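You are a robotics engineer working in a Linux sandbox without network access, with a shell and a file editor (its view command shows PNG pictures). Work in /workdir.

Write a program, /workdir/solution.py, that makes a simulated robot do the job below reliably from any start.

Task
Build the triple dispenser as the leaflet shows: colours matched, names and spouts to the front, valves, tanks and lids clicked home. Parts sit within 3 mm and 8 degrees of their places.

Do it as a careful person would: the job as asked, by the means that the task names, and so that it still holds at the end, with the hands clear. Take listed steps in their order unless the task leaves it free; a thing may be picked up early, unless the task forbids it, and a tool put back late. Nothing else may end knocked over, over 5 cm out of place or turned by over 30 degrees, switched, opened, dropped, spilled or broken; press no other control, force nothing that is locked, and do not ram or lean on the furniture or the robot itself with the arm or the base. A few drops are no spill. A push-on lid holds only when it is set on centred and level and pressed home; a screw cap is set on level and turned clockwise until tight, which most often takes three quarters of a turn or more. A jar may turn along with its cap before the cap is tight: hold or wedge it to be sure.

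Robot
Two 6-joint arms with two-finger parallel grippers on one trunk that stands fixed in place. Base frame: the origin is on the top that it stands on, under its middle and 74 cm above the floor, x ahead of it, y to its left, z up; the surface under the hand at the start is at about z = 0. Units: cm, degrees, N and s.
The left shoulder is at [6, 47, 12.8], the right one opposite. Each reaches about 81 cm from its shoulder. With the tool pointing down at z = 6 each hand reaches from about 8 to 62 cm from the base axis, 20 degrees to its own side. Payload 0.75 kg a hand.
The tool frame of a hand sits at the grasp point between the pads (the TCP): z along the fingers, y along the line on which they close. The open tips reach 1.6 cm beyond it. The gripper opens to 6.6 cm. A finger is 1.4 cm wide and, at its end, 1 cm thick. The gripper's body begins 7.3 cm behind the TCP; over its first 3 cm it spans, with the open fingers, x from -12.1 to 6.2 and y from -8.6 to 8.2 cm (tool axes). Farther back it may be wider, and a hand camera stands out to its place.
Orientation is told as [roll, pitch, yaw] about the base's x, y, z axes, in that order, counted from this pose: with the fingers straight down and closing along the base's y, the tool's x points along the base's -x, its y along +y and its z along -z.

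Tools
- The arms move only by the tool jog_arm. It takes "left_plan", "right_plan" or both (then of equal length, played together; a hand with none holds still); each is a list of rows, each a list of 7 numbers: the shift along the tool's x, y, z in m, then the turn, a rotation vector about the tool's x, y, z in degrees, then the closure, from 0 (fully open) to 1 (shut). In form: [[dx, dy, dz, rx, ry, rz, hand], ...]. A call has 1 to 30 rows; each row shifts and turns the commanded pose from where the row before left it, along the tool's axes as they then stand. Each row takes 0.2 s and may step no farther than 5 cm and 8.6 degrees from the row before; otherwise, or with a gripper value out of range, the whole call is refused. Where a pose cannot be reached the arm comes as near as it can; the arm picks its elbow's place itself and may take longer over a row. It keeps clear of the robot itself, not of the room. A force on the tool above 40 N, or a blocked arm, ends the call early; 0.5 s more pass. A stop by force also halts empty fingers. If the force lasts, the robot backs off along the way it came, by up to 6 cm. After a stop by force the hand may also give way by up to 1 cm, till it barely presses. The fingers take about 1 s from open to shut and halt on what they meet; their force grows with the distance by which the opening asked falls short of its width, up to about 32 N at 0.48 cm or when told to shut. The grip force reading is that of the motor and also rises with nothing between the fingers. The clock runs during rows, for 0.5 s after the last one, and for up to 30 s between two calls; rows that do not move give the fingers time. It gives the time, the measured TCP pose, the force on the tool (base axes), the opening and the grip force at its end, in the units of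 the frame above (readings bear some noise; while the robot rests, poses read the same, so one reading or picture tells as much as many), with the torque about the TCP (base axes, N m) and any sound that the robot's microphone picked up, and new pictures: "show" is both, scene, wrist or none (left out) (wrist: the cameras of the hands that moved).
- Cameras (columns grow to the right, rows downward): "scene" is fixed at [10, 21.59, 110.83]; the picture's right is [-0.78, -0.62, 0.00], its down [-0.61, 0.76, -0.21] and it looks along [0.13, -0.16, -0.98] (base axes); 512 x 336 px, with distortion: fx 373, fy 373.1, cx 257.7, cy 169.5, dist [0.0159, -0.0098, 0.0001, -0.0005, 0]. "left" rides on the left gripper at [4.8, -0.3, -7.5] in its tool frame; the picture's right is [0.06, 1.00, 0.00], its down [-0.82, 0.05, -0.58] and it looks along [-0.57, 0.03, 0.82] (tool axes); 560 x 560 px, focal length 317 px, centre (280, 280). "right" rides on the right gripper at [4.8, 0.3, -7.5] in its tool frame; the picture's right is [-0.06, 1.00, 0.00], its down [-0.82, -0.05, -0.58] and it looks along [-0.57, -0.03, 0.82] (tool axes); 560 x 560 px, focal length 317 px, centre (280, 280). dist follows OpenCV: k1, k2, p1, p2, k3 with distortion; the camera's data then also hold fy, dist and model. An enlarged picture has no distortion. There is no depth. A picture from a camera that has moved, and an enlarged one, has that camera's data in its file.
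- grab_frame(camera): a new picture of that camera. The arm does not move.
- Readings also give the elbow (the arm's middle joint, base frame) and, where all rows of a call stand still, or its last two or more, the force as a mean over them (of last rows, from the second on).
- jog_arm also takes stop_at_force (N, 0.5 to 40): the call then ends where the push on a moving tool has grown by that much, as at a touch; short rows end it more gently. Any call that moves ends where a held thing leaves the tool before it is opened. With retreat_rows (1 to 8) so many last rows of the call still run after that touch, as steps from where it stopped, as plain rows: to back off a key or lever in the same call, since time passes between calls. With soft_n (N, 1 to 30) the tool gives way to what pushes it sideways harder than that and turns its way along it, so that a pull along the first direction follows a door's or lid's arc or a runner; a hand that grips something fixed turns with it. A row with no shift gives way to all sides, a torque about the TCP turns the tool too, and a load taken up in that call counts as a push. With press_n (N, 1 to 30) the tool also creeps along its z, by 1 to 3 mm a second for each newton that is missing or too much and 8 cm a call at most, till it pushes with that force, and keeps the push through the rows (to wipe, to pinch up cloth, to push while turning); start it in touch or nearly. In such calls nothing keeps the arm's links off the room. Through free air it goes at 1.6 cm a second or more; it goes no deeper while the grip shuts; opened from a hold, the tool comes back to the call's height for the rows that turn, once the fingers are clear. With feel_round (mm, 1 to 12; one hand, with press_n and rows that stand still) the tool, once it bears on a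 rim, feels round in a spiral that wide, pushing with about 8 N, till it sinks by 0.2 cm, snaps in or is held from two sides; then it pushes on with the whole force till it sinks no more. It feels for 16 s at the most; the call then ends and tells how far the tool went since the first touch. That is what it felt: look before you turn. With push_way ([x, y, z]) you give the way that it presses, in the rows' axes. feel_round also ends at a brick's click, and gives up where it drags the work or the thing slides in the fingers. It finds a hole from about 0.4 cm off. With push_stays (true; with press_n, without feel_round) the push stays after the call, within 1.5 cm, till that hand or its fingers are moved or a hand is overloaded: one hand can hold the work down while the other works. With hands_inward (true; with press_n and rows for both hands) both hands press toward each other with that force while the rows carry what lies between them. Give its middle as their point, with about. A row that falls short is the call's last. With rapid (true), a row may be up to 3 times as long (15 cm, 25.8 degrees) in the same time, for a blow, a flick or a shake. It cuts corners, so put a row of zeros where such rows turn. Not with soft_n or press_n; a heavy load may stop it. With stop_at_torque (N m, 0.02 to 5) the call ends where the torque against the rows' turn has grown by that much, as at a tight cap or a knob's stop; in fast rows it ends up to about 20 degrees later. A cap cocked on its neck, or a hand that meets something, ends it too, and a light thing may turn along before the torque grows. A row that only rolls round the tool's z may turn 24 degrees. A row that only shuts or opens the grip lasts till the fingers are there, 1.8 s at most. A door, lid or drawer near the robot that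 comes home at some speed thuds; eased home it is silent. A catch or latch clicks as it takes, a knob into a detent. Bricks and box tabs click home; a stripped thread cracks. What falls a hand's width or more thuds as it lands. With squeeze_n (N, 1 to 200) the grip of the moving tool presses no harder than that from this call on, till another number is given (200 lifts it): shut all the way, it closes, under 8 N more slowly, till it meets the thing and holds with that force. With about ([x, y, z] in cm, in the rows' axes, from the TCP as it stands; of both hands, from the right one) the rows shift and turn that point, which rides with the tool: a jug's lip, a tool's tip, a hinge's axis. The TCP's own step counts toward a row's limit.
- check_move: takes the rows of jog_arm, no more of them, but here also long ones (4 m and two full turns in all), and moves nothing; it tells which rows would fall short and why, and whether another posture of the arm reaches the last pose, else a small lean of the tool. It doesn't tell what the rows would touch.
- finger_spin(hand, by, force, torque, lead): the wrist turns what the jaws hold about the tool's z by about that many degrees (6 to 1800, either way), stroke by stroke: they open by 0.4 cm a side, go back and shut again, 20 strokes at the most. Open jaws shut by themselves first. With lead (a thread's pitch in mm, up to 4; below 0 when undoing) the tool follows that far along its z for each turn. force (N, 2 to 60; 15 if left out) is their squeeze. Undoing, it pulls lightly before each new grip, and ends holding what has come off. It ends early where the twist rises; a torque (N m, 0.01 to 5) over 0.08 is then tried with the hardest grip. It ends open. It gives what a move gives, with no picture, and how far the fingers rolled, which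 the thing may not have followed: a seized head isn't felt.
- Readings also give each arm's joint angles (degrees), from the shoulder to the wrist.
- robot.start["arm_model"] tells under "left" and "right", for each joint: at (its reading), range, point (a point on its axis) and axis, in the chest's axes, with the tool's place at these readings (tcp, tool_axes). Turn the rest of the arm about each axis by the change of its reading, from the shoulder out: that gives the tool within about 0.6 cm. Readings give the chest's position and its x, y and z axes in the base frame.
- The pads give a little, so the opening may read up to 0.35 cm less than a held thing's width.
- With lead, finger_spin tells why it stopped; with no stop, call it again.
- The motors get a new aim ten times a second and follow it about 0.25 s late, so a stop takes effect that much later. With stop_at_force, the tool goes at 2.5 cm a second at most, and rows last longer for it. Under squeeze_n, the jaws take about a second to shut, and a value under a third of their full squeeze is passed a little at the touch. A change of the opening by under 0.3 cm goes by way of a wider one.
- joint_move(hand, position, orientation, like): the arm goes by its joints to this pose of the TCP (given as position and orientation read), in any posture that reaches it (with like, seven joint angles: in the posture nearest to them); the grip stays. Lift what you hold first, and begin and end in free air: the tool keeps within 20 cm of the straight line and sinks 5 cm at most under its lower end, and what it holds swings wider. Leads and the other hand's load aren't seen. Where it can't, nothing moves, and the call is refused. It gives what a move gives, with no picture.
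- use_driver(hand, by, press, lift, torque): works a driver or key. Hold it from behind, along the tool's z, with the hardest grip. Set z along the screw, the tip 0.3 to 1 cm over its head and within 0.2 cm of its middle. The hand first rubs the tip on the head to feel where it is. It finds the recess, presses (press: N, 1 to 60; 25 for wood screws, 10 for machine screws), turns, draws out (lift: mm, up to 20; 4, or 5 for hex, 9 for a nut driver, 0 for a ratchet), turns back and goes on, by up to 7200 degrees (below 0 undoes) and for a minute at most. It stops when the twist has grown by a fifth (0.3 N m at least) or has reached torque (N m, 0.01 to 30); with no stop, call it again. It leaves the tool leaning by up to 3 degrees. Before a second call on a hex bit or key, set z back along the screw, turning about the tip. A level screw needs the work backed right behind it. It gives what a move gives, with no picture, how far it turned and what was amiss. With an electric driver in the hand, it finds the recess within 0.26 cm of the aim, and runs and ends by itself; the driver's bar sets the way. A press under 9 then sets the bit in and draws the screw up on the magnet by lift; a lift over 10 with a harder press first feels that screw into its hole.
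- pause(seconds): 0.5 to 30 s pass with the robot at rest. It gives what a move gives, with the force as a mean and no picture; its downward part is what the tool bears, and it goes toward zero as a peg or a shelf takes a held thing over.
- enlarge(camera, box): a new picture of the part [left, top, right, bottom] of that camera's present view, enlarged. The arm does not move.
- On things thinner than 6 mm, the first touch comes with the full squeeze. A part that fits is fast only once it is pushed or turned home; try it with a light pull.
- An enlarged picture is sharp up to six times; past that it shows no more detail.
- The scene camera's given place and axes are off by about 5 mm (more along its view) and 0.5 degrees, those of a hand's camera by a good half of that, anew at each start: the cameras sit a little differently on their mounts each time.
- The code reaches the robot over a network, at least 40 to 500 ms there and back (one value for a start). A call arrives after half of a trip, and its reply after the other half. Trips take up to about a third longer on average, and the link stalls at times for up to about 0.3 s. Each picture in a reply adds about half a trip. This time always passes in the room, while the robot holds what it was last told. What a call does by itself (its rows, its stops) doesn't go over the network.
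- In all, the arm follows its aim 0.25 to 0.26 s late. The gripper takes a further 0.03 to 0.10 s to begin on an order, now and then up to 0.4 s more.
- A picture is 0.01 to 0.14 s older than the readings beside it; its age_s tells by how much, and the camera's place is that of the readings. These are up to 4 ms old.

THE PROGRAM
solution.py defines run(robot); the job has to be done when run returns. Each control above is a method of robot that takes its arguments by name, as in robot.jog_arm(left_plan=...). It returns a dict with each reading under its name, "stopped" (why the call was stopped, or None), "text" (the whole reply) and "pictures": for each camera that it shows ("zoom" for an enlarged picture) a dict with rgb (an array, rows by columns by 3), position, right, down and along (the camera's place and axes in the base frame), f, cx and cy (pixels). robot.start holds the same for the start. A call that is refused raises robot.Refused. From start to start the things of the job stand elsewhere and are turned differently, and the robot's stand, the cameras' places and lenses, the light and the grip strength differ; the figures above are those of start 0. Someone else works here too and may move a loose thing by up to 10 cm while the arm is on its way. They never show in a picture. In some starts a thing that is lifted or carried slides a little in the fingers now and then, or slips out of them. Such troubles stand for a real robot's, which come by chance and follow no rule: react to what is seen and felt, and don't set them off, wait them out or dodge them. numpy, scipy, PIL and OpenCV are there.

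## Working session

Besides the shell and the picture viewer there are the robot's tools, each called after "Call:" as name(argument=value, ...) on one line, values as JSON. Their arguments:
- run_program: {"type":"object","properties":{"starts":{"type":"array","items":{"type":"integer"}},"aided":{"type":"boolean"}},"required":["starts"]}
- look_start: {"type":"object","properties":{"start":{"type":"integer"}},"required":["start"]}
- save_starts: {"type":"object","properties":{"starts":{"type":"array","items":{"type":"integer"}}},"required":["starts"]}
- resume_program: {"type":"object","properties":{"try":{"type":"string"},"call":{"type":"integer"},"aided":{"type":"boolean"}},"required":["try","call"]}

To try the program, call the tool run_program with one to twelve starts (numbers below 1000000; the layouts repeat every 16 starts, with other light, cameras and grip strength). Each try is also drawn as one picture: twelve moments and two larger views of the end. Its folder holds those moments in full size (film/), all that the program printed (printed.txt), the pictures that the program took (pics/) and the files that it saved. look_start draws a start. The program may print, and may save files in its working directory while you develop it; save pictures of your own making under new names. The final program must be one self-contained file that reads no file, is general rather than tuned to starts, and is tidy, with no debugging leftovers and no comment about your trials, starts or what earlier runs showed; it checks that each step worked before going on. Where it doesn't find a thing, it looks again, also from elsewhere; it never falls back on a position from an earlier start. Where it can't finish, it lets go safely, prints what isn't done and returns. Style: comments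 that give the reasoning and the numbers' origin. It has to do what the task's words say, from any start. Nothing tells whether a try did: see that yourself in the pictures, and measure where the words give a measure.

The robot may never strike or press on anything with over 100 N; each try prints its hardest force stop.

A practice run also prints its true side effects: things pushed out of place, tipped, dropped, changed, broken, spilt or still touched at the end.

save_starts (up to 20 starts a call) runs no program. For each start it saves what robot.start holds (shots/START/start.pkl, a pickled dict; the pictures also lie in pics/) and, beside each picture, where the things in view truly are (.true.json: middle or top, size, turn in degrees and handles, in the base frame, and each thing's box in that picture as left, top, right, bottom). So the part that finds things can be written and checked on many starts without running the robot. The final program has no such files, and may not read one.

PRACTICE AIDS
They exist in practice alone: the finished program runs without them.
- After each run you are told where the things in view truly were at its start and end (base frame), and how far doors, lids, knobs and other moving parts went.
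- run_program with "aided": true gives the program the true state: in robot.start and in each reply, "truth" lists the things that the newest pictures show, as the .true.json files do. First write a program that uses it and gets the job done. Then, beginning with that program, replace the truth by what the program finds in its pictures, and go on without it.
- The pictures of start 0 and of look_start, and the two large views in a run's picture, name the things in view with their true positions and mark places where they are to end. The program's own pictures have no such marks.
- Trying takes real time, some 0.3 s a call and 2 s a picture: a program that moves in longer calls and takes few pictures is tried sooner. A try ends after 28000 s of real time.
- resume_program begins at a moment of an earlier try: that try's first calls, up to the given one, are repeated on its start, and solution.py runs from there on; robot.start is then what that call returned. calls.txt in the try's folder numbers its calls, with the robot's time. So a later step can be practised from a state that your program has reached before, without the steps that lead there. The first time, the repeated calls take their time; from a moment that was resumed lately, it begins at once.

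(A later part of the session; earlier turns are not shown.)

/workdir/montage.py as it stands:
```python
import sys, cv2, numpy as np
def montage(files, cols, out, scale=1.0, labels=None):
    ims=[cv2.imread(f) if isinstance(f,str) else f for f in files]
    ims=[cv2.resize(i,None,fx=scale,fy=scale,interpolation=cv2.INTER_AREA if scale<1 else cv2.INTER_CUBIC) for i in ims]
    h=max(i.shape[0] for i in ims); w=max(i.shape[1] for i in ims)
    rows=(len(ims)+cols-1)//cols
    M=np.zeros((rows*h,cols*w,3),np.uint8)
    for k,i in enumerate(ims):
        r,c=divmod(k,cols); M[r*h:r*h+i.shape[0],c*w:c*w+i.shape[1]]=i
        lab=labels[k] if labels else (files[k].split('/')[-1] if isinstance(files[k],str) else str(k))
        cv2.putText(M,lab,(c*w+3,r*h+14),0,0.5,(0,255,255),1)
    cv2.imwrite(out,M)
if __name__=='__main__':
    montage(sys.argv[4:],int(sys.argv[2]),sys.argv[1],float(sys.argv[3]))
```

```bash
cd /workdir && cat src/80_job.py src/90_build.py src/99_run.py dev/full.py
```

```text
# ---------------------------------------------------------------------------
# The hands' work: taking a part, setting it down, and fitting it.
# ---------------------------------------------------------------------------

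# Where each kind of part ends: its x and z in the dispenser's axes, the height
# over that at which it meets the rim or the stub that guides it, whether it
# clicks home, and whether that fit is close enough to need an enlarged picture.
Seat = collections.namedtuple("Seat", "x z entry clicks fine")
SEATS = {"plate": Seat(SLOT_X, FLOOR, SLOT_RIM, False, True), "valve": Seat(0, DECK, SOCKET_RIM, True, True),
         "seal": Seat(0, DECK + 3.6, 1.6, False, True), "tank": Seat(0, DECK + 3.6, 0.75, True, False),
         "strainer": Seat(0, DECK + 9.8, 1.8, False, False), "lid": Seat(0, DECK + 10.8, 2.0, True, False)}
APPROACH = 2.3     # the careful descent begins this far above the entry
# The parts have about 0.2 cm of play and chamfer. After two misses, the aim goes round the place by this much.
DETOURS = ((0, 0), (0, 0), (0.14, 0), (-0.14, 0), (0, 0.14), (0, -0.14))


def pinch(kind):
    """The place between the pads where a part is held, in the tool's axes."""
    return shift(z=TIP - HOLDS[kind].depth)


class Hands(Bench):
    def __init__(self, robot):
        super().__init__(robot)
        self.clicked = collections.Counter()      # catches that hold, in each column

    def seat(self, kind, column):
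        return shift(SEATS[kind].x, self.columns[column], SEATS[kind].z)

    def measure(self, eye, part, doubt):
        """Fits a loose part again in the eye's picture. As it stands on the table, this also tells the hand's height."""
        part.pose[2, 3] = 0
        expect, own = eye.expectation(part.pose, False), spread(doubt, doubt, 0.05, 0.3, 0.3, 8 * doubt)
        fit = eye.fit(part.solids, expect, own, eye.scene(self.things(but=part)) + eye.fingers())
        if fit.support < 0.55 or fit.hits < 15:
            self.forget(part)
            raise Trouble(f"the {part} is not where it was")
        self.calibration.update(expect, fit, own + MODEL_ERROR * 4)
        part.shift_to(eye.arm.camera() @ fit.pose)

    def pick(self, part, move):
        side, hold = move.side, HOLDS[part.kind]
        arm, eye = self.arms[side], self.eyes[side]
        arm.closure = 1 - hold.opening / 6.6
        high = lifted(part.pose @ move.grasp, max(CRUISE + 0.5 - hold.height, HOVER + 2), side)
        self.travel(side, shift(z=HOVER) @ part.pose @ move.grasp if high is None else forward(high, side))
        # Someone may have moved the part, or put another beside it.
        eye.look()
        self.notice(eye)
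        self.measure(eye, part, 0.7)
        if station_cost(self.room(but=part), side, part.pose @ move.grasp, hold.opening) == np.inf:
            raise Trouble(f"there is no room for the hand at the {part}")
        arm.line(shift(z=HOVER) @ part.pose @ move.grasp)
        eye.look()
        self.measure(eye, part, 0.25)
        goal, point = part.pose @ move.grasp, pinch(part.kind)[:3, 3]
        if arm.lower(goal, point, 0.9, 1.1, 0.7):
            arm.lower(goal, point, 0, 0.5, 0.5)
        if arm.error(goal, point)[2] < -0.45:
            raise Trouble(f"the fingers met something over the {part}")
        arm.grip(0)
        if abs(arm.opening - hold.width) > 0.5:
            raise Trouble(f"the fingers did not close on the {part}")
        self.forget(part)
        # The pads centre and align the part; along them it stays as it stood.
        miss = untwist(inv(arm.pose() @ pinch(part.kind)) @ goal @ pinch(part.kind)) * (1, 0, 1, 0, 1, 0)
        part.pose = pinch(part.kind) @ twist(miss) @ inv(move.grasp @ pinch(part.kind))
        self.held, part.cov = part, np.zeros((6, 6))
        arm.line(shift(z=HOVER) @ arm.pose())
        eye.look()
        self.measure_held(eye, doubt=4)

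    def measure_held(self, eye, view=None, doubt=1):
        """Fits the part in the hand, starting from where it last was. If it is
        not there, it has slid along the pads or pivoted on them, and is sought."""
        part, view, mount = self.held, view or eye.view, eye.arm.mount()
        others = eye.scene(self.things()) + eye.fingers()
        carry = adjoint(inv(part.pose) @ pinch(part.kind))

        def attempt(slip, doubt):
            cov = part.cov + carry @ spread(*np.multiply((0.04, 0.012, 0.035, 0.13, 0.4, 0.17), doubt)) @ carry.T
            pose = pinch(part.kind) @ twist(slip) @ inv(pinch(part.kind)) @ part.pose
            return Fit(view, part.solids, inv(mount) @ pose, cov, others, reaches=(12, 8, 5, 3, 3))

        fit = attempt(np.zeros(6), doubt)
        if fit.support < 0.6:
            slips = itertools.product((-0.6, 0, 0.6), (0,), (0, 0.6), (0,), (-14, -7, 0, 7, 14), (0,))
            sought = max((attempt(np.array(slip), 6) for slip in slips), key=lambda fit: fit.hits * fit.support)
            fit = sought if sought.support > fit.support + 0.15 else fit
        if fit.support > 0.4:
            part.pose, part.cov = mount @ fit.pose, fit.cov

    def sight(self, eye, enlarged=False):
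        """Measures the dispenser and the held part in one picture, so that the camera's own errors cancel."""
        view = eye.zoom(apply(eye.arm.pose(), self.held.pose[:3, 3]), 4.2) if enlarged else eye.look()
        self.calibrate(eye, 40, view)
        self.measure_held(eye, view)

    def let_go(self, side):
        arm = self.arms[side]
        arm.grip(HOLDS[self.held.kind].opening)
        self.held = None
        arm.line(forward(lifted(arm.pose(), HOVER, side), side))

    def set_down(self, side, place):
        """Stands the held part on the table."""
        arm, part = self.arms[side], self.held
        self.travel(side, shift(z=APPROACH) @ place @ inv(part.pose))
        self.eyes[side].look()
        self.measure_held(self.eyes[side])
        goal, foot = place @ inv(part.pose), part.pose[:3, 3]
        if arm.lower(goal, foot, 0.5, 0.6, 0.6):
            arm.lower(goal, foot, -0.7, 0.3, 0.3)
        if arm.error(goal, foot)[2] < -0.7:
            raise Trouble(f"something stands where the {part} was to be set down")
        standing = arm.pose() @ part.pose
        part.pose = shift(*standing[:2, 3]) @ turn(z=heading(standing))
        self.sightings.append(part)
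        self.believe()
        self.let_go(side)

    def insert(self, side, column, place):
        """Brings the held part to its place, given in the dispenser's axes."""
        arm, eye, part = self.arms[side], self.eyes[side], self.held
        seat = SEATS[part.kind]

        def goal(detour=(0, 0)):
            tool = self.calibration.base() @ place @ inv(part.pose)
            return shift(*apply(turn(z=heading(tool)), (*detour, 0))) @ tool

        def lower(detour, *arguments):
            return arm.lower(goal(detour), part.pose[:3, 3], *arguments)

        self.travel(side, shift(z=seat.entry + APPROACH) @ goal())
        before = arm.clicks - self.clicked[column]
        due = before + self.catches(column) + 1
        try:
            for attempt, detour in enumerate(DETOURS):
                self.sight(eye)
                if posture_cost(inverse(goal(), side)) == np.inf:
                    raise Trouble(f"the {part} has turned too far in the fingers")
                if lower(detour, seat.entry + 0.9, 0.45, 0.7):
                    self.sight(eye, seat.fine)
                    # Once the part is guided, steering would only lean on the column.
                    stages = (seat.entry + 0.15, 0.27, 0.6), (seat.entry - 0.25, 0.25, 0.3), (0.2, 0.35, 0)
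                    if all(lower(detour, *stage) for stage in stages):
                        lower(detour, -0.5 if seat.clicks else 0.05, 0.16, 0)
                height = -arm.error(goal(), part.pose[:3, 3])[2]
                # A part that misses stands 0.45 cm high or more. One that is down but silent is left to the last press.
                if height < 0.4 and (not seat.clicks or arm.press(part.pose[:3, 3], due) or (attempt and height < 0.25)):
                    part.pose, part.column = place, column
                    self.fitted.append(part)
                    self.let_go(side)
                    return
                arm.line(shift(z=seat.entry + APPROACH + 1.3 - height) @ arm.pose())
                arm.line(shift(z=seat.entry + APPROACH) @ goal())
            raise Trouble(f"the {part} does not go in")
        finally:
            self.clicked[column] = arm.clicks - before

    def catches(self, column):
        """How many of the parts fitted in a column should have clicked."""
        return sum(part.column == column and SEATS[part.kind].clicks for part in self.fitted)

    def press_lid(self, lid):
        """Presses on a lid with the shut fingers, which takes every catch below it home."""
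        pose = self.calibration.base() @ lid.pose
        room = Room(self.surroundings + self.dispenser([part for part in self.fitted if part.column != lid.column]), self.guard)
        move = best_move(room, lid, pose, pose)
        if not move.side:
            raise Trouble(f"no hand reaches the {lid}")
        arm, eye, tip = self.arms[move.side], self.eyes[move.side], np.array([0, 0, TIP])

        def goal():
            top = apply(self.calibration.base() @ lid.pose, (0, 0, 2.4))
            return frame(top, (pose @ move.grasp)[:3, :3]) @ shift(z=-TIP)

        self.travel(move.side, shift(z=APPROACH + 1) @ goal())
        eye.look()
        self.calibrate(eye, 40)
        arm.grip(0)
        before = arm.clicks - self.clicked[lid.column]
        if arm.lower(goal(), tip, 0.8, 0.6, 0.7):
            arm.lower(goal(), tip, -0.8, 0.2, 0)
        arm.press(tip, arm.clicks + self.clicks_owed())
        arm.line(shift(z=HOVER) @ arm.pose())
        arm.grip(6.6)
        self.clicked[lid.column] = arm.clicks - before

    def clicks_owed(self):
        return sum(map(self.catches, self.columns)) - sum(arm.clicks for arm in self.arms.values())


# ---------------------------------------------------------------------------
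# The job.
# ---------------------------------------------------------------------------

class Job(Hands):
    def look_round(self):
        self.find_leaflet(self.find_dispenser())
        for side in SHOULDERS:
            self.calibrate_arm(side)
            self.survey(side)

    def open_columns(self, kind):
        return [column for column in self.columns
                if not any(part.kind == kind and part.column == column for part in self.fitted)]

    def candidates(self, kind, column):
        """The loose parts that may go to this place."""
        parts = [part for part in self.loose if part.kind == kind and part.colour == PLAIN.get(kind, column)]
        return parts[:len(self.open_columns(kind)) if kind in PLAIN else 1]

    def search(self, kind):
        """Looks for missing parts: round where one was last, and then over the whole table."""
        def found():
            columns = self.open_columns(kind)
            parts = {part for column in columns for part in self.candidates(kind, column)}
            return sum(part.evidence > 15 for part in parts) >= len(columns)

        for yaws in ((-30, 0, 30), (150, 180, 210), (60, 90, 120), (240, 270, 300)):
            if not found() and self.last_place is not None:
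                eye = self.look_at(self.last_place, 30, SHOULDERS, yaws)
                if eye:
                    self.notice(eye)
        for side in sorted(SHOULDERS, key=lambda side: side in self.parked):
            if not found():
                self.survey(side)

    def find_front(self, part):
        """A plate's name shows only from the side, a valve's spout also from above."""
        tried = []

        def dislike(camera):
            way = camera[:3, 3] - part.middle()
            way /= norm(way)
            shallow = 20 * max(0, 0.55 - abs(way @ part.pose[:3, 0])) if part.kind == "plate" else 0
            return shallow + 5 * any(angle_between(way, other) < 20 for other in tried)

        while not part.front_known:
            eye = len(tried) < 4 and self.look_at(part.middle(), 21, SHOULDERS, tilts=(0, -20, 20, -35, 35), dislike=dislike)
            if not eye:
                raise Trouble(f"the front of the {part} is not to be seen")
            tried.append(eye.arm.camera()[:3, 3] - part.middle())
            self.notice(eye)
            if not part.front_known:
                self.measure(eye, part, 0.7)
                eye.read_front(part, self.things(but=part))

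    def choose(self, kind):
        """The part and column to do next, with the direct move and a rough cost of going by the table instead."""
        columns, options = self.open_columns(kind), {}
        for column in columns:
            goal = self.calibration.base() @ self.seat(kind, column)
            for part in self.candidates(kind, column):
                self.find_front(part)
                room = self.room(but=part)
                move = best_move(room, part, part.pose, goal)
                relay = np.inf
                if move.cost > RELAY and (part.relays < 2 or not move.side):
                    relay = RELAY + sum(best_move(room, part, pose, pose).cost for pose in (part.pose, goal)) / 2
                options[part, column] = min(move.cost, relay + 1, 99), move, relay
        if not options:
            raise Trouble(f"no {kind} is to be seen")
        parts = list(dict.fromkeys(part for part, _ in options))
        pairs = min(([pair for pair in zip(parts, order) if pair in options] for order in itertools.permutations(columns)),
                    key=lambda pairs: sum(options[pair][0] - 1000 for pair in pairs))
        # Keeping to one hand saves parking it.
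        pair = min(pairs, key=lambda pair: options[pair][0] + 3 * (options[pair][1].side in self.parked))
        return *pair, *options[pair][1:]

    def carry(self, part, move, column=None):
        """Makes a move: into a column, or else to a place on the table."""
        self.last_place, origin = part.middle(), part.pose
        place = inv(self.calibration.base()) @ move.goal
        try:
            self.pick(part, move)
            if column:
                self.insert(move.side, column, self.seat(part.kind, column) @ turn(z=heading(place)))
            else:
                part.relays += 1
                self.set_down(move.side, move.goal)
        except Trouble:
            part.failures[move.side, move.tilt] += part in self.loose or part is self.held
            self.recover(move.side, origin)
            raise

    def recover(self, side, origin):
        """Frees a hand after a trouble: a part that it still holds goes back to where it stood."""
        arm = self.arms[side]
        if self.held:
            arm.send(arm.still(3))
            if abs(arm.opening - HOLDS[self.held.kind].width) < 0.6:
                return self.set_down(side, origin)
            self.last_place, self.held = arm.pose()[:3, 3] * (1, 1, 0), None
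        arm.grip(6.6)
        if arm.pose()[2, 3] < CRUISE:
            arm.line(forward(lifted(arm.pose(), HOVER + 2, side), side))

    def advance(self, kind):
        """Makes one move towards having all three parts of a kind in place."""
        self.search(kind)
        part, column, move, relay_cost = self.choose(kind)
        if relay_cost < move.cost:
            room = self.room(but=part)
            relay = best_relay(room, room, part, self.calibration.base() @ self.seat(kind, column))
            if relay.cost < move.cost:
                return self.carry(part, relay)
        if not move.side:
            raise Trouble(f"no hand can bring the {part} to its place")
        self.carry(part, move, column)

    def clear_the_way(self):
        """Strainers and lids close to the base are harder to reach once the tanks stand; those are moved first."""
        towers = self.dispenser([Thing(kind, column, self.seat(kind, column))
                                 for kind in ("tank", "lid") for column in self.columns], base=False)
        for part in [part for part in self.loose if part.kind in ("strainer", "lid")]:
            room, later = self.room(but=part), self.room(but=part, more=towers)
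            if best_move(later, part, part.pose, part.pose).cost > best_move(room, part, part.pose, part.pose).cost + RELAY:
                column = part.colour if part.kind == "lid" else min(self.columns, key=lambda column: abs(self.columns[column]))
                # The goal is taken a little high, clear of the towers, which only stand for what is to come.
                goal = self.calibration.base() @ shift(z=3) @ self.seat("lid", column)
                move = best_relay(room, later, part, goal)
                if move.side:
                    self.carry(part, move)

    def persist(self, action, done, tries):
        """Repeats an action until it is done, or has met with so many troubles."""
        while not done():
            try:
                action()
            except Trouble as trouble:
                tries -= 1
                if not tries or self.held:
                    raise
                print(f"Trying again: {trouble}.")

    def build(self):
        self.last_place = None
        self.look_round()
        for kind in STEPS:
            if kind == "tank":
                try:
                    self.clear_the_way()
                except Trouble as trouble:
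                    print(f"Going on: {trouble}.")
            self.persist(lambda: self.advance(kind), lambda: not self.open_columns(kind), 8)
        for _ in range(3):
            for lid in sorted(self.fitted[-3:], key=lambda lid: self.clicked[lid.column]):
                if self.clicks_owed() > 0:
                    self.press_lid(lid)

    def finish(self):
        """Lets go, takes both hands away and tells what is not done."""
        for side in set(SHOULDERS) - self.parked:
            try:
                self.park(side)
            except Trouble as trouble:
                print(f"The {side} hand stays where it is: {trouble}.")
        undone = [f"{column} {kind}" for kind in STEPS for column in self.open_columns(kind)]
        if self.clicks_owed() > 0:
            undone.append(f"{self.clicks_owed()} of the catches")
        print("Not done: " + ", ".join(undone) + "." if undone or not self.columns else "The dispenser is built.")


def run(robot):
    job = Job(robot)
    try:
        job.build()
    except (Trouble, robot.Refused) as trouble:
        print(f"Giving up: {trouble}.")
    job.finish()


# ---- development logging ----
import time, traceback
np.set_printoptions(precision=2, suppress=True, linewidth=190)
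DETAIL=open('detail.txt','w')
def log(*a): print(*a,file=DETAIL,flush=True)
class S: clock=0; n=0; ctx=None; quiet=0; calls=0; reply={}; truth=[]; note=[]
def bgr(view): return np.clip(view.image[:,:,::-1]*160,0,255).astype(np.uint8).copy()
def overlay(view,fit):
    im=bgr(view)
    for s in fit.solids:
        Q=apply(fit.pose,s.corners)
        if Q[:,2].min()>.3 and s.colour: cv2.polylines(im,[(cv2.convexHull(view.pixels(Q).astype(np.float32))*16).astype(np.int32)],True,(0,0,255),1,cv2.LINE_AA,4)
    for t,ok in zip(fit.targets,fit.on_edge): cv2.circle(im,tuple(int(round(a)) for a in t),1,(0,255,255) if ok else (255,0,255),-1)
    return im
def wrapm(cls,name):
    def deco(f):
        old=getattr(cls,name); setattr(cls,name,lambda self,*a,**k: f(old,self,*a,**k))
    return deco
FITS=[]
@wrapm(Fit,'__init__')
def _(old,self,*a,**k): old(self,*a,**k); FITS.append(self); del FITS[:-40]
def show(tag,f):
    S.n+=1; cv2.imwrite('o%03d.jpg'%S.n,overlay(f.view,f),[1,80]); log('      fit',S.n,tag,'c%d'%S.calls,f.seen,'%.2f'%f.support,f.change,np.sqrt(np.diag(f.cov))[:3])
class Proxy:
    def __init__(s,r): s.r=r; s.start=r.start; s.Refused=r.Refused
    def __getattr__(s,n):
        def call(**k):
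            r=getattr(s.r,n)(**k); S.calls+=1; S.truth=r.get('truth') or S.truth
            if 'clock' in r: S.clock=r['clock']; S.reply=r
            if r.get('heard'): log('   HEARD',r['heard'],'c%d'%S.calls); S.note.append(r['heard'])
            if n=='jog_arm' and (r['stopped'] or 'short' in r['text']): log('   TEXT c%d'%S.calls,r['text'][:330].replace('\n',' | '))
            return r
        return call
@wrapm(Arm,'lower')
def _(old,self,goal,point,*a):
    S.ctx=goal,point; log('  lower',a,'from',-self.error(goal,point)); r=old(self,goal,point,*a)
    if not r: log('  blocked')
    return r
@wrapm(Arm,'nudge')
def _(old,self,step):
    old(self,step); F=S.reply.get(self.side+'_mean force')
    log('    t%.0f c%d'%(S.clock,S.calls),-self.error(*S.ctx),'F',F,'push %.1f'%(self.force-np.median(self.drag[-5:])),'step',step)
@wrapm(Arm,'press')
def _(old,self,*a): log('  press'); r=old(self,*a); log('  pressed',r); return r
@wrapm(Bench,'calibrate')
def _(old,self,*a): r=old(self,*a); show('base %s'%r,FITS[-1]); return r
@wrapm(Hands,'measure')
def _(old,self,eye,part,d):
    try: old(self,eye,part,d)
    finally: show('table',FITS[-1])
@wrapm(Hands,'measure_held')
def _(old,self,eye,*a,**k):
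    p=self.held.pose; del FITS[:]; old(self,eye,*a,**k); show('held',FITS[0])
    if len(FITS)>1: show('sought',max(FITS[1:],key=lambda f:f.hits*f.support)); S.note.append('sought')
    log('      held moved',untwist(inv(pinch(self.held.kind))@self.held.pose@inv(p)@pinch(self.held.kind)),'w',eye.arm.opening)
@wrapm(Hands,'sight')
def _(old,self,eye,*a):
    if not a: S.note.append('try')
    old(self,eye,*a)
@wrapm(Job,'look_round')
def _(old,self):
    old(self); print('base',self.calibration.state[:4],'n',len(self.loose),'least',round(self.loose[-1].evidence),'fronts?',sum(not p.front_known for p in self.loose),'t',S.clock)
    log('leaflet',[t.pose[:2,3] for t in self.surroundings[1:]])
    for p in self.sightings: log(p,p.pose[:3,3],round(heading(p.pose)),round(p.evidence),p.front_known,p in self.loose)
@wrapm(Job,'carry')
def _(old,self,part,move,column=None):
    S.note=[]; t0=S.clock; log('\n==',part,part.pose[:2,3],move.side,'tilt',move.tilt,'cost %.1f'%move.cost,'->',column or move.goal[:2,3],'t%.0f c%d'%(S.clock,S.calls),inverse(move.goal@move.grasp,move.side))
    try: old(self,part,move,column)
    except Trouble as e: log('TROUBLE',e); raise
    if column:
        eye=self.eyes[move.side]; eye.look(); rest=[p for p in self.fitted if p is not part]; self.fitted=rest; self.calibrate(eye,40)
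        f=eye.fit(part.solids,eye.expectation(part.pose,True),spread(.06,.06,.1,1,1,1),eye.scene(self.things())+eye.fingers()); show('placed',f); self.fitted=rest+[part]
        c=apply(self.calibration.base()@part.pose,(0,0,0)); T=[t for t in S.truth if part.kind in t['name'] and (part.kind!='tank' or 'lid' not in t['name']) and norm(np.array(t['centre'][:2])-c[:2])<3]
        line='%s %s%d %ds x%d %s s%.2f %s'%(part,move.side[0],move.tilt,S.clock-t0,S.note.count('try'),','.join(n for n in S.note if n!='try'),f.support,[(t['foot_top_z'][0],t['tilt']) for t in T])
        log('DONE',line,T)
        if S.note.count('try')>1 or 'pop' in str(S.note) or f.support<.6 or not VERBOSE<1: print(line)
VERBOSE=1
def run(robot):
    job=Job(Proxy(robot))
    try: job.build()
    except (Trouble, robot.Refused) as trouble: print(f"Giving up: {trouble}.")
    job.finish(); print('clicks',dict(job.clicked),'cpu %.0f'%time.process_time())
```

```bash
cd /workdir; ls runs | tail; ls runs/018_start9
```

```text
013_start12
014_start12
014_start3
014_start5
014_start9
015_start3
016_start9
017_start15
018_start12
018_start9
calls.txt
detail.txt
film
film.png
o001.jpg
o002.jpg
o003.jpg
o004.jpg
o005.jpg
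o006.jpg
o007.jpg
o008.jpg
o009.jpg
o010.jpg
o011.jpg
o012.jpg
o013.jpg
o014.jpg
o015.jpg
o016.jpg
o017.jpg
o018.jpg
o019.jpg
o020.jpg
o021.jpg
o022.jpg
o023.jpg
o024.jpg
o025.jpg
o026.jpg
o027.jpg
o028.jpg
o029.jpg
o030.jpg
o031.jpg
o032.jpg
o033.jpg
o034.jpg
o035.jpg
o036.jpg
o037.jpg
o038.jpg
o039.jpg
o040.jpg
o041.jpg
pics
printed.txt
solution.py
```

```bash
cd /workdir && cat runs/018_start9/printed.txt; sed -n 20,220p runs/018_start9/detail.txt | cut -c1-190
```

```text
base [32.04 15.44 -0.05  0.5 ] n 18 least 16 fronts? 0 t 88.3
Giving up: something stands where the orange plate was to be set down.
Not done: blue plate, green plate, orange plate, blue valve, green valve, orange valve, blue seal, green seal, orange seal, blue tank, green tank, orange tank, blue strainer, green strainer, orange strainer, blue lid, green lid, orange lid.
clicks {'orange': 0} cpu 69
green plate [20.66 37.17 -0.01] 12 13 False False
blue valve [54.42 40.18  0.72] 23 4 False False
green lid [40.56 50.69  0.02] 0 7 True False
blue plate [ 12.07 -19.88  -0.22] -120 35 True True
green lid [40.21 -5.06 -0.25] 0 56 True True
green plate [21.13 13.04  1.71] 0 6 False False
orange lid [ 36.66 -14.17  -0.19] 1 55 True True
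orange plate [21.06  5.29  2.1 ] 0 10 False False
strainer [ 24.18 -23.89  -0.33] -12 59 True True
strainer [22.42 -6.68 -0.27] 0 69 True True
blue lid [ 41.08 -29.6    0.07] -1 35 True True
blue plate [ 39.24 -28.36  -0.06] 87 3 False False
orange plate [ 49.97 -26.73  -0.88] 100 28 True True
strainer [ 24.7  -22.85   0.19] -2 20 True False

== orange plate [ 49.97 -26.73] right tilt 0 cost 1.5 -> orange t88 c47 [ 72.56  49.75  48.65   0.    81.6  162.06]
      fit 7 table c49 58 1.00 [ 0.06 -0.05 -0.14  0.4  -1.1   0.07] [0.05 0.03 0.1 ]
      fit 8 table c51 74 1.00 [ 0.03 -0.01  0.04  0.4  -0.72  0.01] [0.03 0.02 0.05]
  lower (0.9, 1.1, 0.7) from [-0.12  0.14  3.82 -0.16  0.55  0.3 ]
    t97 c52 [-0.09 -0.02  2.61 -0.22  0.14 -0.14] F [-0.03, 0.33, 1.98] push -0.4 step [-0.11  0.53  1.28 -0.34 -2.09  0.24]
    t99 c53 [-0.01  0.01  1.63 -0.22  0.14 -0.12] F [1.03, 0.91, 2.1] push -0.1 step [ 0.    0.78  0.86 -0.05 -1.75 -0.05]
    t100 c54 [-0.01 -0.    0.89 -0.21  0.14 -0.11] F [1.28, 0.94, 2.17] push 0.1 step [ 0.    0.45  0.69 -0.02 -1.25 -0.05]
  lower (0, 0.5, 0.5) from [-0.01 -0.    0.89 -0.21  0.14 -0.11]
    t101 c55 [ 0.07 -0.09  0.24 -0.21  0.14 -0.21] F [1.08, 1.04, 2.16] push 0.0 step [ 0.    0.33  0.44 -0.   -0.85 -0.04]
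    t103 c56 [-0.03 -0.18 -0.27 -0.08 -0.04 -0.2 ] F [2.27, 1.26, 1.44] push -0.7 step [ 0.    0.1   0.3   0.16 -0.48 -0.13]
      fit 9 held c59 78 0.87 [-0.   -0.09 -0.09  0.93  0.04  0.13] [0.02 0.02 0.03]
      held moved [-0.11 -0.    0.09  0.04  0.93 -0.13] w 1.27
      fit 10 base False c61 184 0.49 [-0.54  0.31 -0.18  1.29  1.1  -0.35] [0.01 0.03 0.06]
      fit 11 held c61 73 0.64 [-0.   -0.01  0.01 -0.18 -0.14  0.05] [0.01 0.02 0.03]
      held moved [-0.   -0.   -0.01 -0.14 -0.18 -0.05] w 1.27
  lower (1.7000000000000002, 0.45, 0.7) from [ 0.34 -0.16  2.47 -0.77 -0.47 -0.14]
    t114 c62 [ 0.18 -0.08  2.13 -0.31 -0.02 -0.14] F [4.23, 13.43, -0.5] push -0.2 step [-0.06 -0.22  1.14  0.65 -1.21 -0.08]
    t115 c63 [-0.01 -0.02  1.9   0.19  0.38 -0.23] F [4.59, 13.26, -0.69] push -0.3 step [ 0.   -0.09  0.58  0.35 -0.63 -0.09]
    t116 c64 [ 0.    0.01  1.93  0.29  0.38 -0.23] F [3.33, 11.13, 0.05] push 0.6 step [ 0.    0.15  0.09 -0.01 -0.21 -0.11]
    t118 c65 [-0.    0.03  1.72  0.39  0.28 -0.23] F [3.52, 11.44, 0.07] push 0.5 step [ 0.    0.14  0.18 -0.01 -0.23 -0.11]
      fit 12 base False c66 50 0.68 [ 0.08 -0.37  0.1  -0.04 -0.26 -0.52] [0.12 0.19 0.46]
      fit 13 held c66 181 0.60 [-0.    0.01  0.01  0.45  0.02 -0.1 ] [0.01 0.01 0.02]
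      held moved [-0.01  0.   -0.01  0.02  0.45  0.1 ] w 1.27
  lower (0.9500000000000001, 0.27, 0.6) from [-0.01  0.    1.76  0.93  0.16 -0.3 ]
    t120 c67 [-0.04  0.03  2.21  0.84  0.41 -0.04] F [-1.66, -5.43, -2.62] push -2.3 step [ 0.06  0.55 -0.52 -0.02  0.32 -0.12]
    t121 c68 [-0.03  0.07  2.25  0.84  0.41 -0.04] F [-0.53, -2.15, -0.93] push -0.4 step [ 0.    0.41 -0.26 -0.08  0.14 -0.01]
    t122 c69 [ 0.01  0.07  2.26  0.84  0.21 -0.04] F [-1.02, -3.49, -1.0] push -0.3 step [ 0.    0.33 -0.1  -0.08  0.06 -0.01]
    t124 c70 [ 0.02  0.09  2.4   0.94  0.21 -0.04] F [-1.04, -3.84, -0.6] push 0.3 step [ 0.    0.34 -0.12 -0.02  0.09 -0.01]
    t125 c71 [ 0.03  0.17  2.38  1.04  0.11 -0.04] F [-0.17, -0.81, 1.0] push 1.9 step [ 0.    0.35 -0.15 -0.01  0.15 -0.01]
    t126 c72 [0.06 0.16 2.35 1.04 0.01 0.06] F [-1.36, -3.84, 0.64] push 1.6 step [ 0.    0.25  0.05 -0.03  0.11 -0.01]
    t128 c73 [-0.01  0.06  2.01  0.74  0.2  -0.04] F [0.92, 2.31, 1.93] push 2.9 step [0.   0.27 0.   0.01 0.14 0.03]
    t129 c74 [-0.02 -0.06  1.78  0.34  0.3   0.06] F [-2.12, -6.31, -0.17] push 0.8 step [ 0.    0.33 -0.1  -0.04  0.05 -0.01]
    t130 c75 [-0.05 -0.1   1.5   0.04  0.4   0.06] F [-2.45, -7.85, -0.29] push 0.6 step [ 0.    0.33 -0.12 -0.01 -0.12  0.03]
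    t132 c76 [-0.03 -0.06  0.99 -0.16  0.5   0.06] F [-3.22, -10.6, -0.5] push 0.1 step [ 0.    0.26  0.03 -0.03 -0.32  0.03]
  lower (0.55, 0.25, 0.3) from [-0.03 -0.06  0.99 -0.16  0.5   0.06]
    t133 c77 [ 0.    0.01  0.96 -0.06  0.4   0.06] F [-0.88, -3.87, 0.96] push 1.5 step [ 0.    0.06  0.36 -0.01 -0.49  0.01]
    t134 c78 [ 0.04  0.09  0.79  0.14  0.3  -0.03] F [0.28, 2.0, 1.47] push 2.0 step [ 0.    0.02  0.44 -0.   -0.5   0.01]
    t136 c79 [ 0.01  0.13  0.68  0.24  0.3  -0.03] F [1.07, 2.57, 4.18] push 4.7 step [ 0.   -0.    0.47  0.01 -0.46 -0.01]
  blocked
      fit 14 base False c82 197 0.54 [-0.54  0.3  -0.18  1.31  2.21 -0.09] [0.01 0.03 0.06]
      fit 15 held c82 66 0.62 [ 0.    0.    0.   -0.01 -0.07 -0.02] [0.01 0.02 0.03]
      held moved [ 0.    0.   -0.   -0.07 -0.01  0.02] w 1.27
  lower (1.7000000000000002, 0.45, 0.7) from [ 0.16  0.07  3.25  0.12 -0.36 -0.38]
    t141 c83 [ 0.11  0.03  2.6  -0.17 -0.08 -0.38] F [0.75, 2.53, 1.57] push -0.4 step [-0.08 -0.12  1.09  0.24 -0.86 -0.19]
    t142 c84 [-0.05 -0.11  1.56 -0.37  0.42 -0.07] F [1.62, 4.53, 1.68] push -0.1 step [ 0.   -0.2   1.25  0.17 -1.11 -0.19]
      fit 16 base False c85 117 0.14 [ 0.14 -0.15 -0.   -0.01 -0.   -0.88] [0.17 0.6  0.52]
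      fit 17 held c85 188 0.53 [-0.   -0.    0.    0.15  0.   -0.06] [0.01 0.02 0.02]
      fit 18 sought c85 186 0.53 [-0.01 -0.02  0.22 -0.91  0.15  0.08] [0.03 0.07 0.08]
      held moved [-0.   -0.   -0.    0.    0.15  0.06] w 1.27
  lower (0.9500000000000001, 0.27, 0.6) from [-0.07 -0.15  1.57 -0.19  0.22 -0.09]
    t148 c86 [-0.06 -0.16  1.43 -0.32  0.43 -0.13] F [-1.6, -5.74, 0.04] push -1.6 step [ 0.02  0.28 -0.02 -0.03 -0.36 -0.03]
    t149 c87 [-0.01 -0.05  1.24 -0.22  0.43 -0.13] F [-3.59, -10.36, -0.89] push -2.5 step [ 0.    0.17  0.12 -0.01 -0.48 -0.05]
    t151 c88 [ 0.02  0.07  1.09 -0.12  0.33 -0.12] F [-2.75, -7.53, -0.09] push -1.7 step [ 0.   -0.01  0.52  0.01 -0.66 -0.05]
    t152 c89 [ 0.03  0.16  0.67  0.38  0.23 -0.11] F [1.93, 6.87, 8.17] push 8.1 step [ 0.   -0.24  0.73 -0.01 -0.57 -0.05]
  lower (0.55, 0.25, 0.3) from [ 0.03  0.16  0.67  0.38  0.23 -0.11]
    t153 c90 [ 0.03  0.18  0.67  0.68  0.24 -0.1 ] F [3.26, 10.03, 10.46] push 10.4 step [ 0.   -0.05  0.31 -0.02 -0.21 -0.02]
  blocked
      fit 19 base False c93 175 0.49 [-0.47  0.21  0.07  0.74 -0.35 -0.67] [0.02 0.04 0.09]
      fit 20 held c93 56 0.54 [-0.    0.    0.    0.01 -0.    0.05] [0.02 0.02 0.03]
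      fit 21 sought c93 57 0.53 [-0.01 -0.   -0.01 -0.28 -0.03  0.29] [0.03 0.04 0.06]
      held moved [ 0.   -0.   -0.   -0.01  0.01 -0.05] w 1.27
  lower (1.7000000000000002, 0.45, 0.7) from [ 0.1  -0.12  2.83 -0.16 -0.09  0.01]
    t161 c94 [ 0.08 -0.07  2.39 -0.2   0.02  0.01] F [1.06, 2.47, 2.42] push 0.4 step [-0.02  0.19  0.49  0.23 -0.74  0.  ]
    t163 c95 [-0.03 -0.02  1.85 -0.01  0.32  0.01] F [0.47, 3.17, 1.81] push -0.4 step [ 0.    0.05  0.76  0.17 -0.91  0.  ]
    t164 c96 [-0.01  0.01  1.8   0.09  0.32  0.02] F [0.21, 0.24, 2.18] push 0.2 step [ 0.    0.04  0.2  -0.03 -0.3   0.01]
    t165 c97 [-0.05 -0.08  1.47 -0.11  0.42  0.02] F [0.97, 2.86, 1.59] push -0.5 step [ 0.   -0.    0.19 -0.02 -0.19  0.01]
      fit 22 base False c98 54 0.69 [-0.01 -0.58 -0.57 -0.21 -0.19 -0.67] [0.1  0.16 0.29]
      fit 23 held c98 192 0.51 [ 0.    0.    0.01  0.12  0.02 -0.01] [0.02 0.02 0.03]
      fit 24 sought c98 186 0.53 [-0.01 -0.04  0.21 -1.4   0.05  0.11] [0.03 0.06 0.08]
      held moved [-0.    0.   -0.01  0.02  0.12  0.01] w 1.27
  lower (0.9500000000000001, 0.27, 0.6) from [-0.03 -0.11  1.49  0.03  0.24  0.01]
    t171 c99 [-0.06 -0.14  1.3  -0.19  0.44  0.01] F [-1.3, -3.73, 0.53] push -1.4 step [ 0.02  0.3  -0.06  0.   -0.26  0.01]
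    t173 c100 [-0.05 -0.14  1.02 -0.29  0.54  0.01] F [-3.72, -11.04, -0.95] push -2.8 step [ 0.    0.2  -0.06 -0.02 -0.27  0.01]
  lower (0.55, 0.25, 0.3) from [-0.05 -0.14  1.02 -0.29  0.54  0.01]
    t174 c101 [-0.03 -0.03  0.89 -0.19  0.44  0.01] F [-2.1, -7.53, 0.24] push -1.4 step [ 0.    0.1   0.28 -0.01 -0.47  0.  ]
    t175 c102 [0.03 0.17 0.68 0.32 0.35 0.02] F [0.17, 0.09, 3.93] push 3.4 step [ 0.    0.03  0.43 -0.01 -0.52  0.  ]
    t177 c103 [0.05 0.2  0.69 0.62 0.25 0.03] F [3.05, 9.45, 12.24] push 11.7 step [ 0.   -0.09  0.42 -0.02 -0.29  0.01]
  blocked
      fit 25 base True c106 172 0.55 [-0.37  0.31 -0.11  1.41 -0.18 -0.27] [0.02 0.03 0.06]
      fit 26 held c106 66 0.74 [ 0.    0.01 -0.01 -0.   -0.01  0.03] [0.01 0.02 0.03]
      held moved [ 0.01  0.    0.01 -0.02 -0.   -0.03] w 1.27
  lower (1.7000000000000002, 0.45, 0.7) from [ 0.73  1.07  3.16  3.14 -0.27  2.27]
    t182 c107 [-0.12  0.47  2.64  1.99  0.57  1.75] F [3.83, 13.54, 0.58] push 0.3 step [ 0.6  -0.92  2.59  0.64 -0.16  1.07]
    t183 c108 [-0.19  0.32  2.67  1.6   0.71  0.84] F [1.5, 5.24, -1.26] push -1.7 step [ 0.    0.24  0.4  -0.46  0.19  0.9 ]
    t185 c109 [0.02 0.16 2.57 1.19 0.14 0.38] F [3.16, 9.41, 0.22] push -0.1 step [ 0.    0.37  0.17 -0.5   0.1   0.45]
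    t186 c110 [ 0.08  0.1   2.56  1.08 -0.04 -0.01] F [2.12, 6.08, 0.62] push 0.4 step [ 0.    0.43  0.01 -0.05  0.09  0.19]
    t187 c111 [ 0.01 -0.06  2.57  0.68  0.08 -0.01] F [-0.36, -1.43, -0.45] push -0.8 step [ 0.    0.5  -0.07  0.08  0.08 -0.01]
    t189 c112 [-0.03 -0.01  2.64  0.77 -0.02  0.1 ] F [-2.9, -10.69, -1.09] push -1.3 step [ 0.    0.63 -0.32  0.05 -0.   -0.01]
    t190 c113 [-0.05  0.09  2.26  0.47  0.19  0.08] F [-1.87, -7.15, -0.15] push 0.3 step [ 0.    0.64 -0.34 -0.05  0.06  0.05]
    t191 c114 [ 0.07  0.13  2.11  0.55 -0.02  0.1 ] F [-0.15, -0.03, 1.26] push 1.4 step [ 0.    0.21  0.46 -0.13 -0.48  0.05]
    t193 c115 [ 0.03  0.09  1.76  0.54 -0.01  0.09] F [1.06, 2.56, 1.61] push 1.8 step [ 0.    0.12  0.55  0.05 -0.41  0.04]
      fit 27 base False c116 165 0.36 [-0.05  0.09  0.04  0.35  0.07  0.27] [0.03 0.05 0.19]
      fit 28 held c116 144 0.49 [ 0.   -0.01 -0.01 -0.41 -0.01 -0.15] [0.01 0.01 0.02]
      fit 29 sought c116 144 0.50 [ 0.    0.17 -0.04  6.   -0.09 -0.2 ] [0.03 0.02 0.02]
      held moved [-0.    0.    0.01 -0.01 -0.41  0.15] w 1.27
  lower (0.9500000000000001, 0.27, 0.6) from [-0.01  0.05  1.77  0.16 -0.14 -0.04]
    t199 c117 [-0.03  0.01  1.26 -0.08  0.09 -0.06] F [1.13, 3.19, 1.96] push 2.1 step [-0.05  0.11  0.31 -0.04 -0.34 -0.01]
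    t200 c118 [-0.02 -0.05  0.99 -0.18  0.09 -0.07] F [0.88, 3.15, 1.88] push 2.0 step [ 0.    0.05  0.43 -0.04 -0.52 -0.02]
  lower (0.55, 0.25, 0.3) from [-0.02 -0.05  0.99 -0.18  0.09 -0.07]
    t201 c119 [-0.01 -0.03  0.94 -0.09  0.09 -0.07] F [-0.55, -1.87, 1.22] push 1.4 step [ 0.    0.09  0.3  -0.   -0.44 -0.01]
    t203 c120 [-0.01  0.02  0.69  0.1  -0.01 -0.06] F [0.38, 2.2, 2.23] push 2.4 step [ 0.    0.1   0.3  -0.   -0.42 -0.01]
    t204 c121 [ 0.01 -0.01  0.59 -0.   -0.01 -0.06] F [-0.48, -1.02, 1.3] push 1.4 step [ 0.    0.06  0.15 -0.01 -0.19 -0.01]
  lower (0.2, 0.35, 0) from [ 0.01 -0.01  0.59 -0.   -0.01 -0.06]
    t205 c122 [ 0.03 -0.02  0.55 -0.01 -0.01  0.04] F [0.53, 0.41, 9.29] push 9.4 step [ 0.    0.14  0.4  -0.   -0.55  0.  ]
  blocked
      fit 30 base True c125 158 0.56 [-0.09  0.05  0.    0.36  0.19  0.08] [0.02 0.03 0.07]
      fit 31 held c125 60 0.55 [ 0.    0.    0.    0.06  0.02 -0.01] [0.02 0.02 0.03]
      fit 32 sought c125 60 0.57 [-0.   -0.    0.58 -0.43  0.1   0.01] [0.03 0.03 0.04]
      held moved [ 0.    0.   -0.    0.02  0.06  0.01] w 1.27
  lower (1.7000000000000002, 0.45, 0.7) from [ 0.25  0.05  3.17  0.61 -0.26  0.19]
    t213 c126 [-0.05  0.06  2.77  0.33  0.54  0.24] F [0.91, 1.19, 2.16] push 0.1 step [ 0.11  0.23  0.43  0.39 -0.33  0.07]
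    t215 c127 [-0.04  0.15  2.36  0.42  0.54  0.24] F [0.83, 1.85, 2.26] push 0.1 step [-0.    0.1   0.67 -0.12 -0.7   0.12]
    t216 c128 [-0.03 -0.02  1.86 -0.09  0.36  0.25] F [0.63, 1.85, 2.05] push -0.1 step [-0.   -0.07  0.77 -0.15 -0.58  0.12]
    t218 c129 [-0.07 -0.09  1.61 -0.2   0.36  0.25] F [1.01, 2.7, 1.78] push -0.3 step [-0.   -0.02  0.33 -0.05 -0.41  0.13]
      fit 33 base False c130 165 0.32 [-0.03  0.08  0.04  0.29  0.01  0.16] [0.03 0.04 0.15]
      fit 34 held c130 159 0.42 [-0.   -0.   -0.   -0.15  0.03 -0.03] [0.01 0.02 0.02]
      fit 35 sought c130 145 0.46 [-0.01 -0.43 -0.1   5.86  0.08 -0.01] [0.02 0.02 0.03]
      held moved [ 0.   -0.    0.    0.03 -0.15  0.03] w 1.27
  lower (0.9500000000000001, 0.27, 0.6) from [-0.08 -0.15  1.58 -0.38  0.25  0.25]
    t223 c131 [-0.02  0.11  1.37  0.04  0.3  -0.08] F [0.72, 1.96, 1.71] push -0.4 step [-0.01  0.18  0.17 -0.05 -0.54  0.11]
    t225 c132 [-0.09 -0.09  0.8  -0.36  0.42 -0.09] F [1.4, 3.26, 2.02] push -0.0 step [-0.   -0.15  0.69 -0.07 -0.56 -0.03]
  lower (0.55, 0.25, 0.3) from [-0.09 -0.09  0.8  -0.36  0.42 -0.09]
    t226 c133 [-0.08 -0.07  0.76 -0.27  0.41 -0.09] F [-0.16, 0.05, 1.48] push -0.5 step [ 0.    0.08  0.33 -0.05 -0.51 -0.01]
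    t227 c134 [-0.01  0.03  0.69  0.02  0.21 -0.07] F [0.28, 2.17, 2.98] push 1.2 step [ 0.    0.07  0.26 -0.04 -0.41 -0.01]
    t229 c135 [ 0.    0.05  0.68  0.02  0.21 -0.07] F [0.76, 2.28, 8.58] push 6.8 step [ 0.    0.02  0.23 -0.01 -0.26 -0.01]
  blocked
      fit 36 base True c138 154 0.68 [-0.1   0.06 -0.1   0.47  0.43  0.21] [0.02 0.03 0.07]
      fit 37 held c138 53 0.68 [0.   0.   0.   0.09 0.04 0.01] [0.01 0.02 0.03]
      held moved [-0.    0.   -0.    0.04  0.09 -0.01] w 1.27
  lower (1.7000000000000002, 0.45, 0.7) from [-0.1   0.02  3.19  0.29 -0.15 -0.12]
    t234 c139 [ 0.01  0.06  2.79  0.36  0.02 -0.12] F [0.59, 2.1, 2.27] push 0.0 step [-0.04  0.33  0.25 -0.18 -0.42 -0.05]
    t236 c140 [ 0.12 -0.03  2.3  -0.06 -0.26 -0.1 ] F [0.33, 0.43, 1.73] push -0.5 step [ 0.    0.18  0.53 -0.02 -0.54 -0.06]
    t237 c141 [ 0.07 -0.02  1.95 -0.15 -0.06 -0.12] F [0.62, 1.98, 1.9] push -0.3 step [ 0.    0.11  0.65  0.22 -0.75 -0.06]
    t238 c142 [ 0.07  0.    1.6  -0.16 -0.06 -0.12] F [0.13, 1.0, 1.42] push -0.6 step [ 0.   -0.01  0.5   0.13 -0.55 -0.06]
      fit 38 base False c143 139 0.45 [-0.03  0.07  0.05  0.31  0.02  0.16] [0.03 0.04 0.15]
      fit 39 held c143 149 0.56 [-0.    0.   -0.   -0.   -0.01 -0.  ] [0.01 0.01 0.02]
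      fit 40 sought c143 156 0.58 [ 0.   -0.16  0.06 -5.96 -0.1  -0.05] [0.03 0.02 0.02]
      held moved [ 0.   -0.    0.   -0.01 -0.    0.  ] w 1.27
  lower (0.9500000000000001, 0.27, 0.6) from [ 0.07 -0.04  1.61 -0.15 -0.24 -0.09]
    t244 c144 [-0.1   0.02  1.13 -0.16  0.24 -0.14] F [1.06, 3.02, 1.75] push -0.1 step [-0.01  0.08  0.37  0.12 -0.48 -0.05]
    t245 c145 [-0.06  0.02  1.08 -0.07  0.23 -0.14] F [0.53, 1.96, 1.8] push 0.1 step [ 0.   -0.07  0.31 -0.15 -0.33 -0.05]
    t246 c146 [ 0.04  0.01  1.02 -0.18  0.02  0.17] F [0.16, -0.08, 1.57] push -0.2 step [ 0.   -0.03  0.31 -0.09 -0.33 -0.05]
  lower (0.55, 0.25, 0.3) from [ 0.04  0.01  1.02 -0.18  0.02  0.17]
    t248 c147 [ 0.01  0.    0.77 -0.18  0.03  0.17] F [-0.42, -1.52, 1.68] push -0.1 step [ 0.    0.02  0.44  0.03 -0.5   0.04]
    t249 c148 [ 0.06  0.02  0.68 -0.19  0.01  0.37] F [2.04, 4.06, 11.09] push 9.4 step [ 0.    0.03  0.37  0.01 -0.43  0.04]
  blocked
      fit 41 held c153 78 0.83 [ 0.   -0.02 -0.02  0.12  0.01  0.11] [0.01 0.01 0.02]
      held moved [-0.02  0.    0.02  0.    0.12 -0.11] w 1.27
  lower (0.5, 0.6, 0.6) from [-0.   -0.06  2.95  0.25 -0.27 -0.17]
    t261 c154 [-0.03 -0.08  2.28  0.2  -0.33 -0.28] F [1.07, 0.37, 2.12] push 0.3 step [ 0.1   0.58  0.23  0.08 -0.67 -0.1 ]
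    t262 c155 [-0.01 -0.06  1.64  0.18 -0.24 -0.28] F [0.88, 0.35, 1.95] push -0.0 step [ 0.    0.64  0.12  0.09 -0.61 -0.15]
    t264 c156 [-0.11  0.06  0.97  0.36  0.39  0.2 ] F [-1.6, -0.5, 2.55] push 0.6 step [ 0.    0.61  0.19  0.07 -0.68 -0.14]
    t265 c157 [ 0.1   0.12  0.95  0.55 -0.19  0.2 ] F [-0.76, -0.38, 6.34] push 4.3 step [ 0.    0.41  0.27 -0.17 -0.75  0.16]
  blocked
TROUBLE something stands where the orange plate was to be set down
```

```bash
cd /workdir && R=runs/018_start9; python3 montage.py v/a.png 3 1 $R/o010.jpg $R/o011.jpg $R/o036.jpg $R/o037.jpg $R/o038.jpg $R/o039.jpg; ls $R/pics | tail -30
```

```text
065_right.json
065_right.png
075_right.json
075_right.png
078_right.json
078_right.png
084_zoom.json
084_zoom.png
102_right.json
102_right.png
106_zoom.json
106_zoom.png
115_right.json
115_right.png
121_zoom.json
121_zoom.png
130_right.json
130_right.png
142_zoom.json
142_zoom.png
152_right.json
152_right.png
158_zoom.json
158_zoom.png
167_right.json
167_right.png
172_zoom.json
172_zoom.png
184_right.json
184_right.png
```

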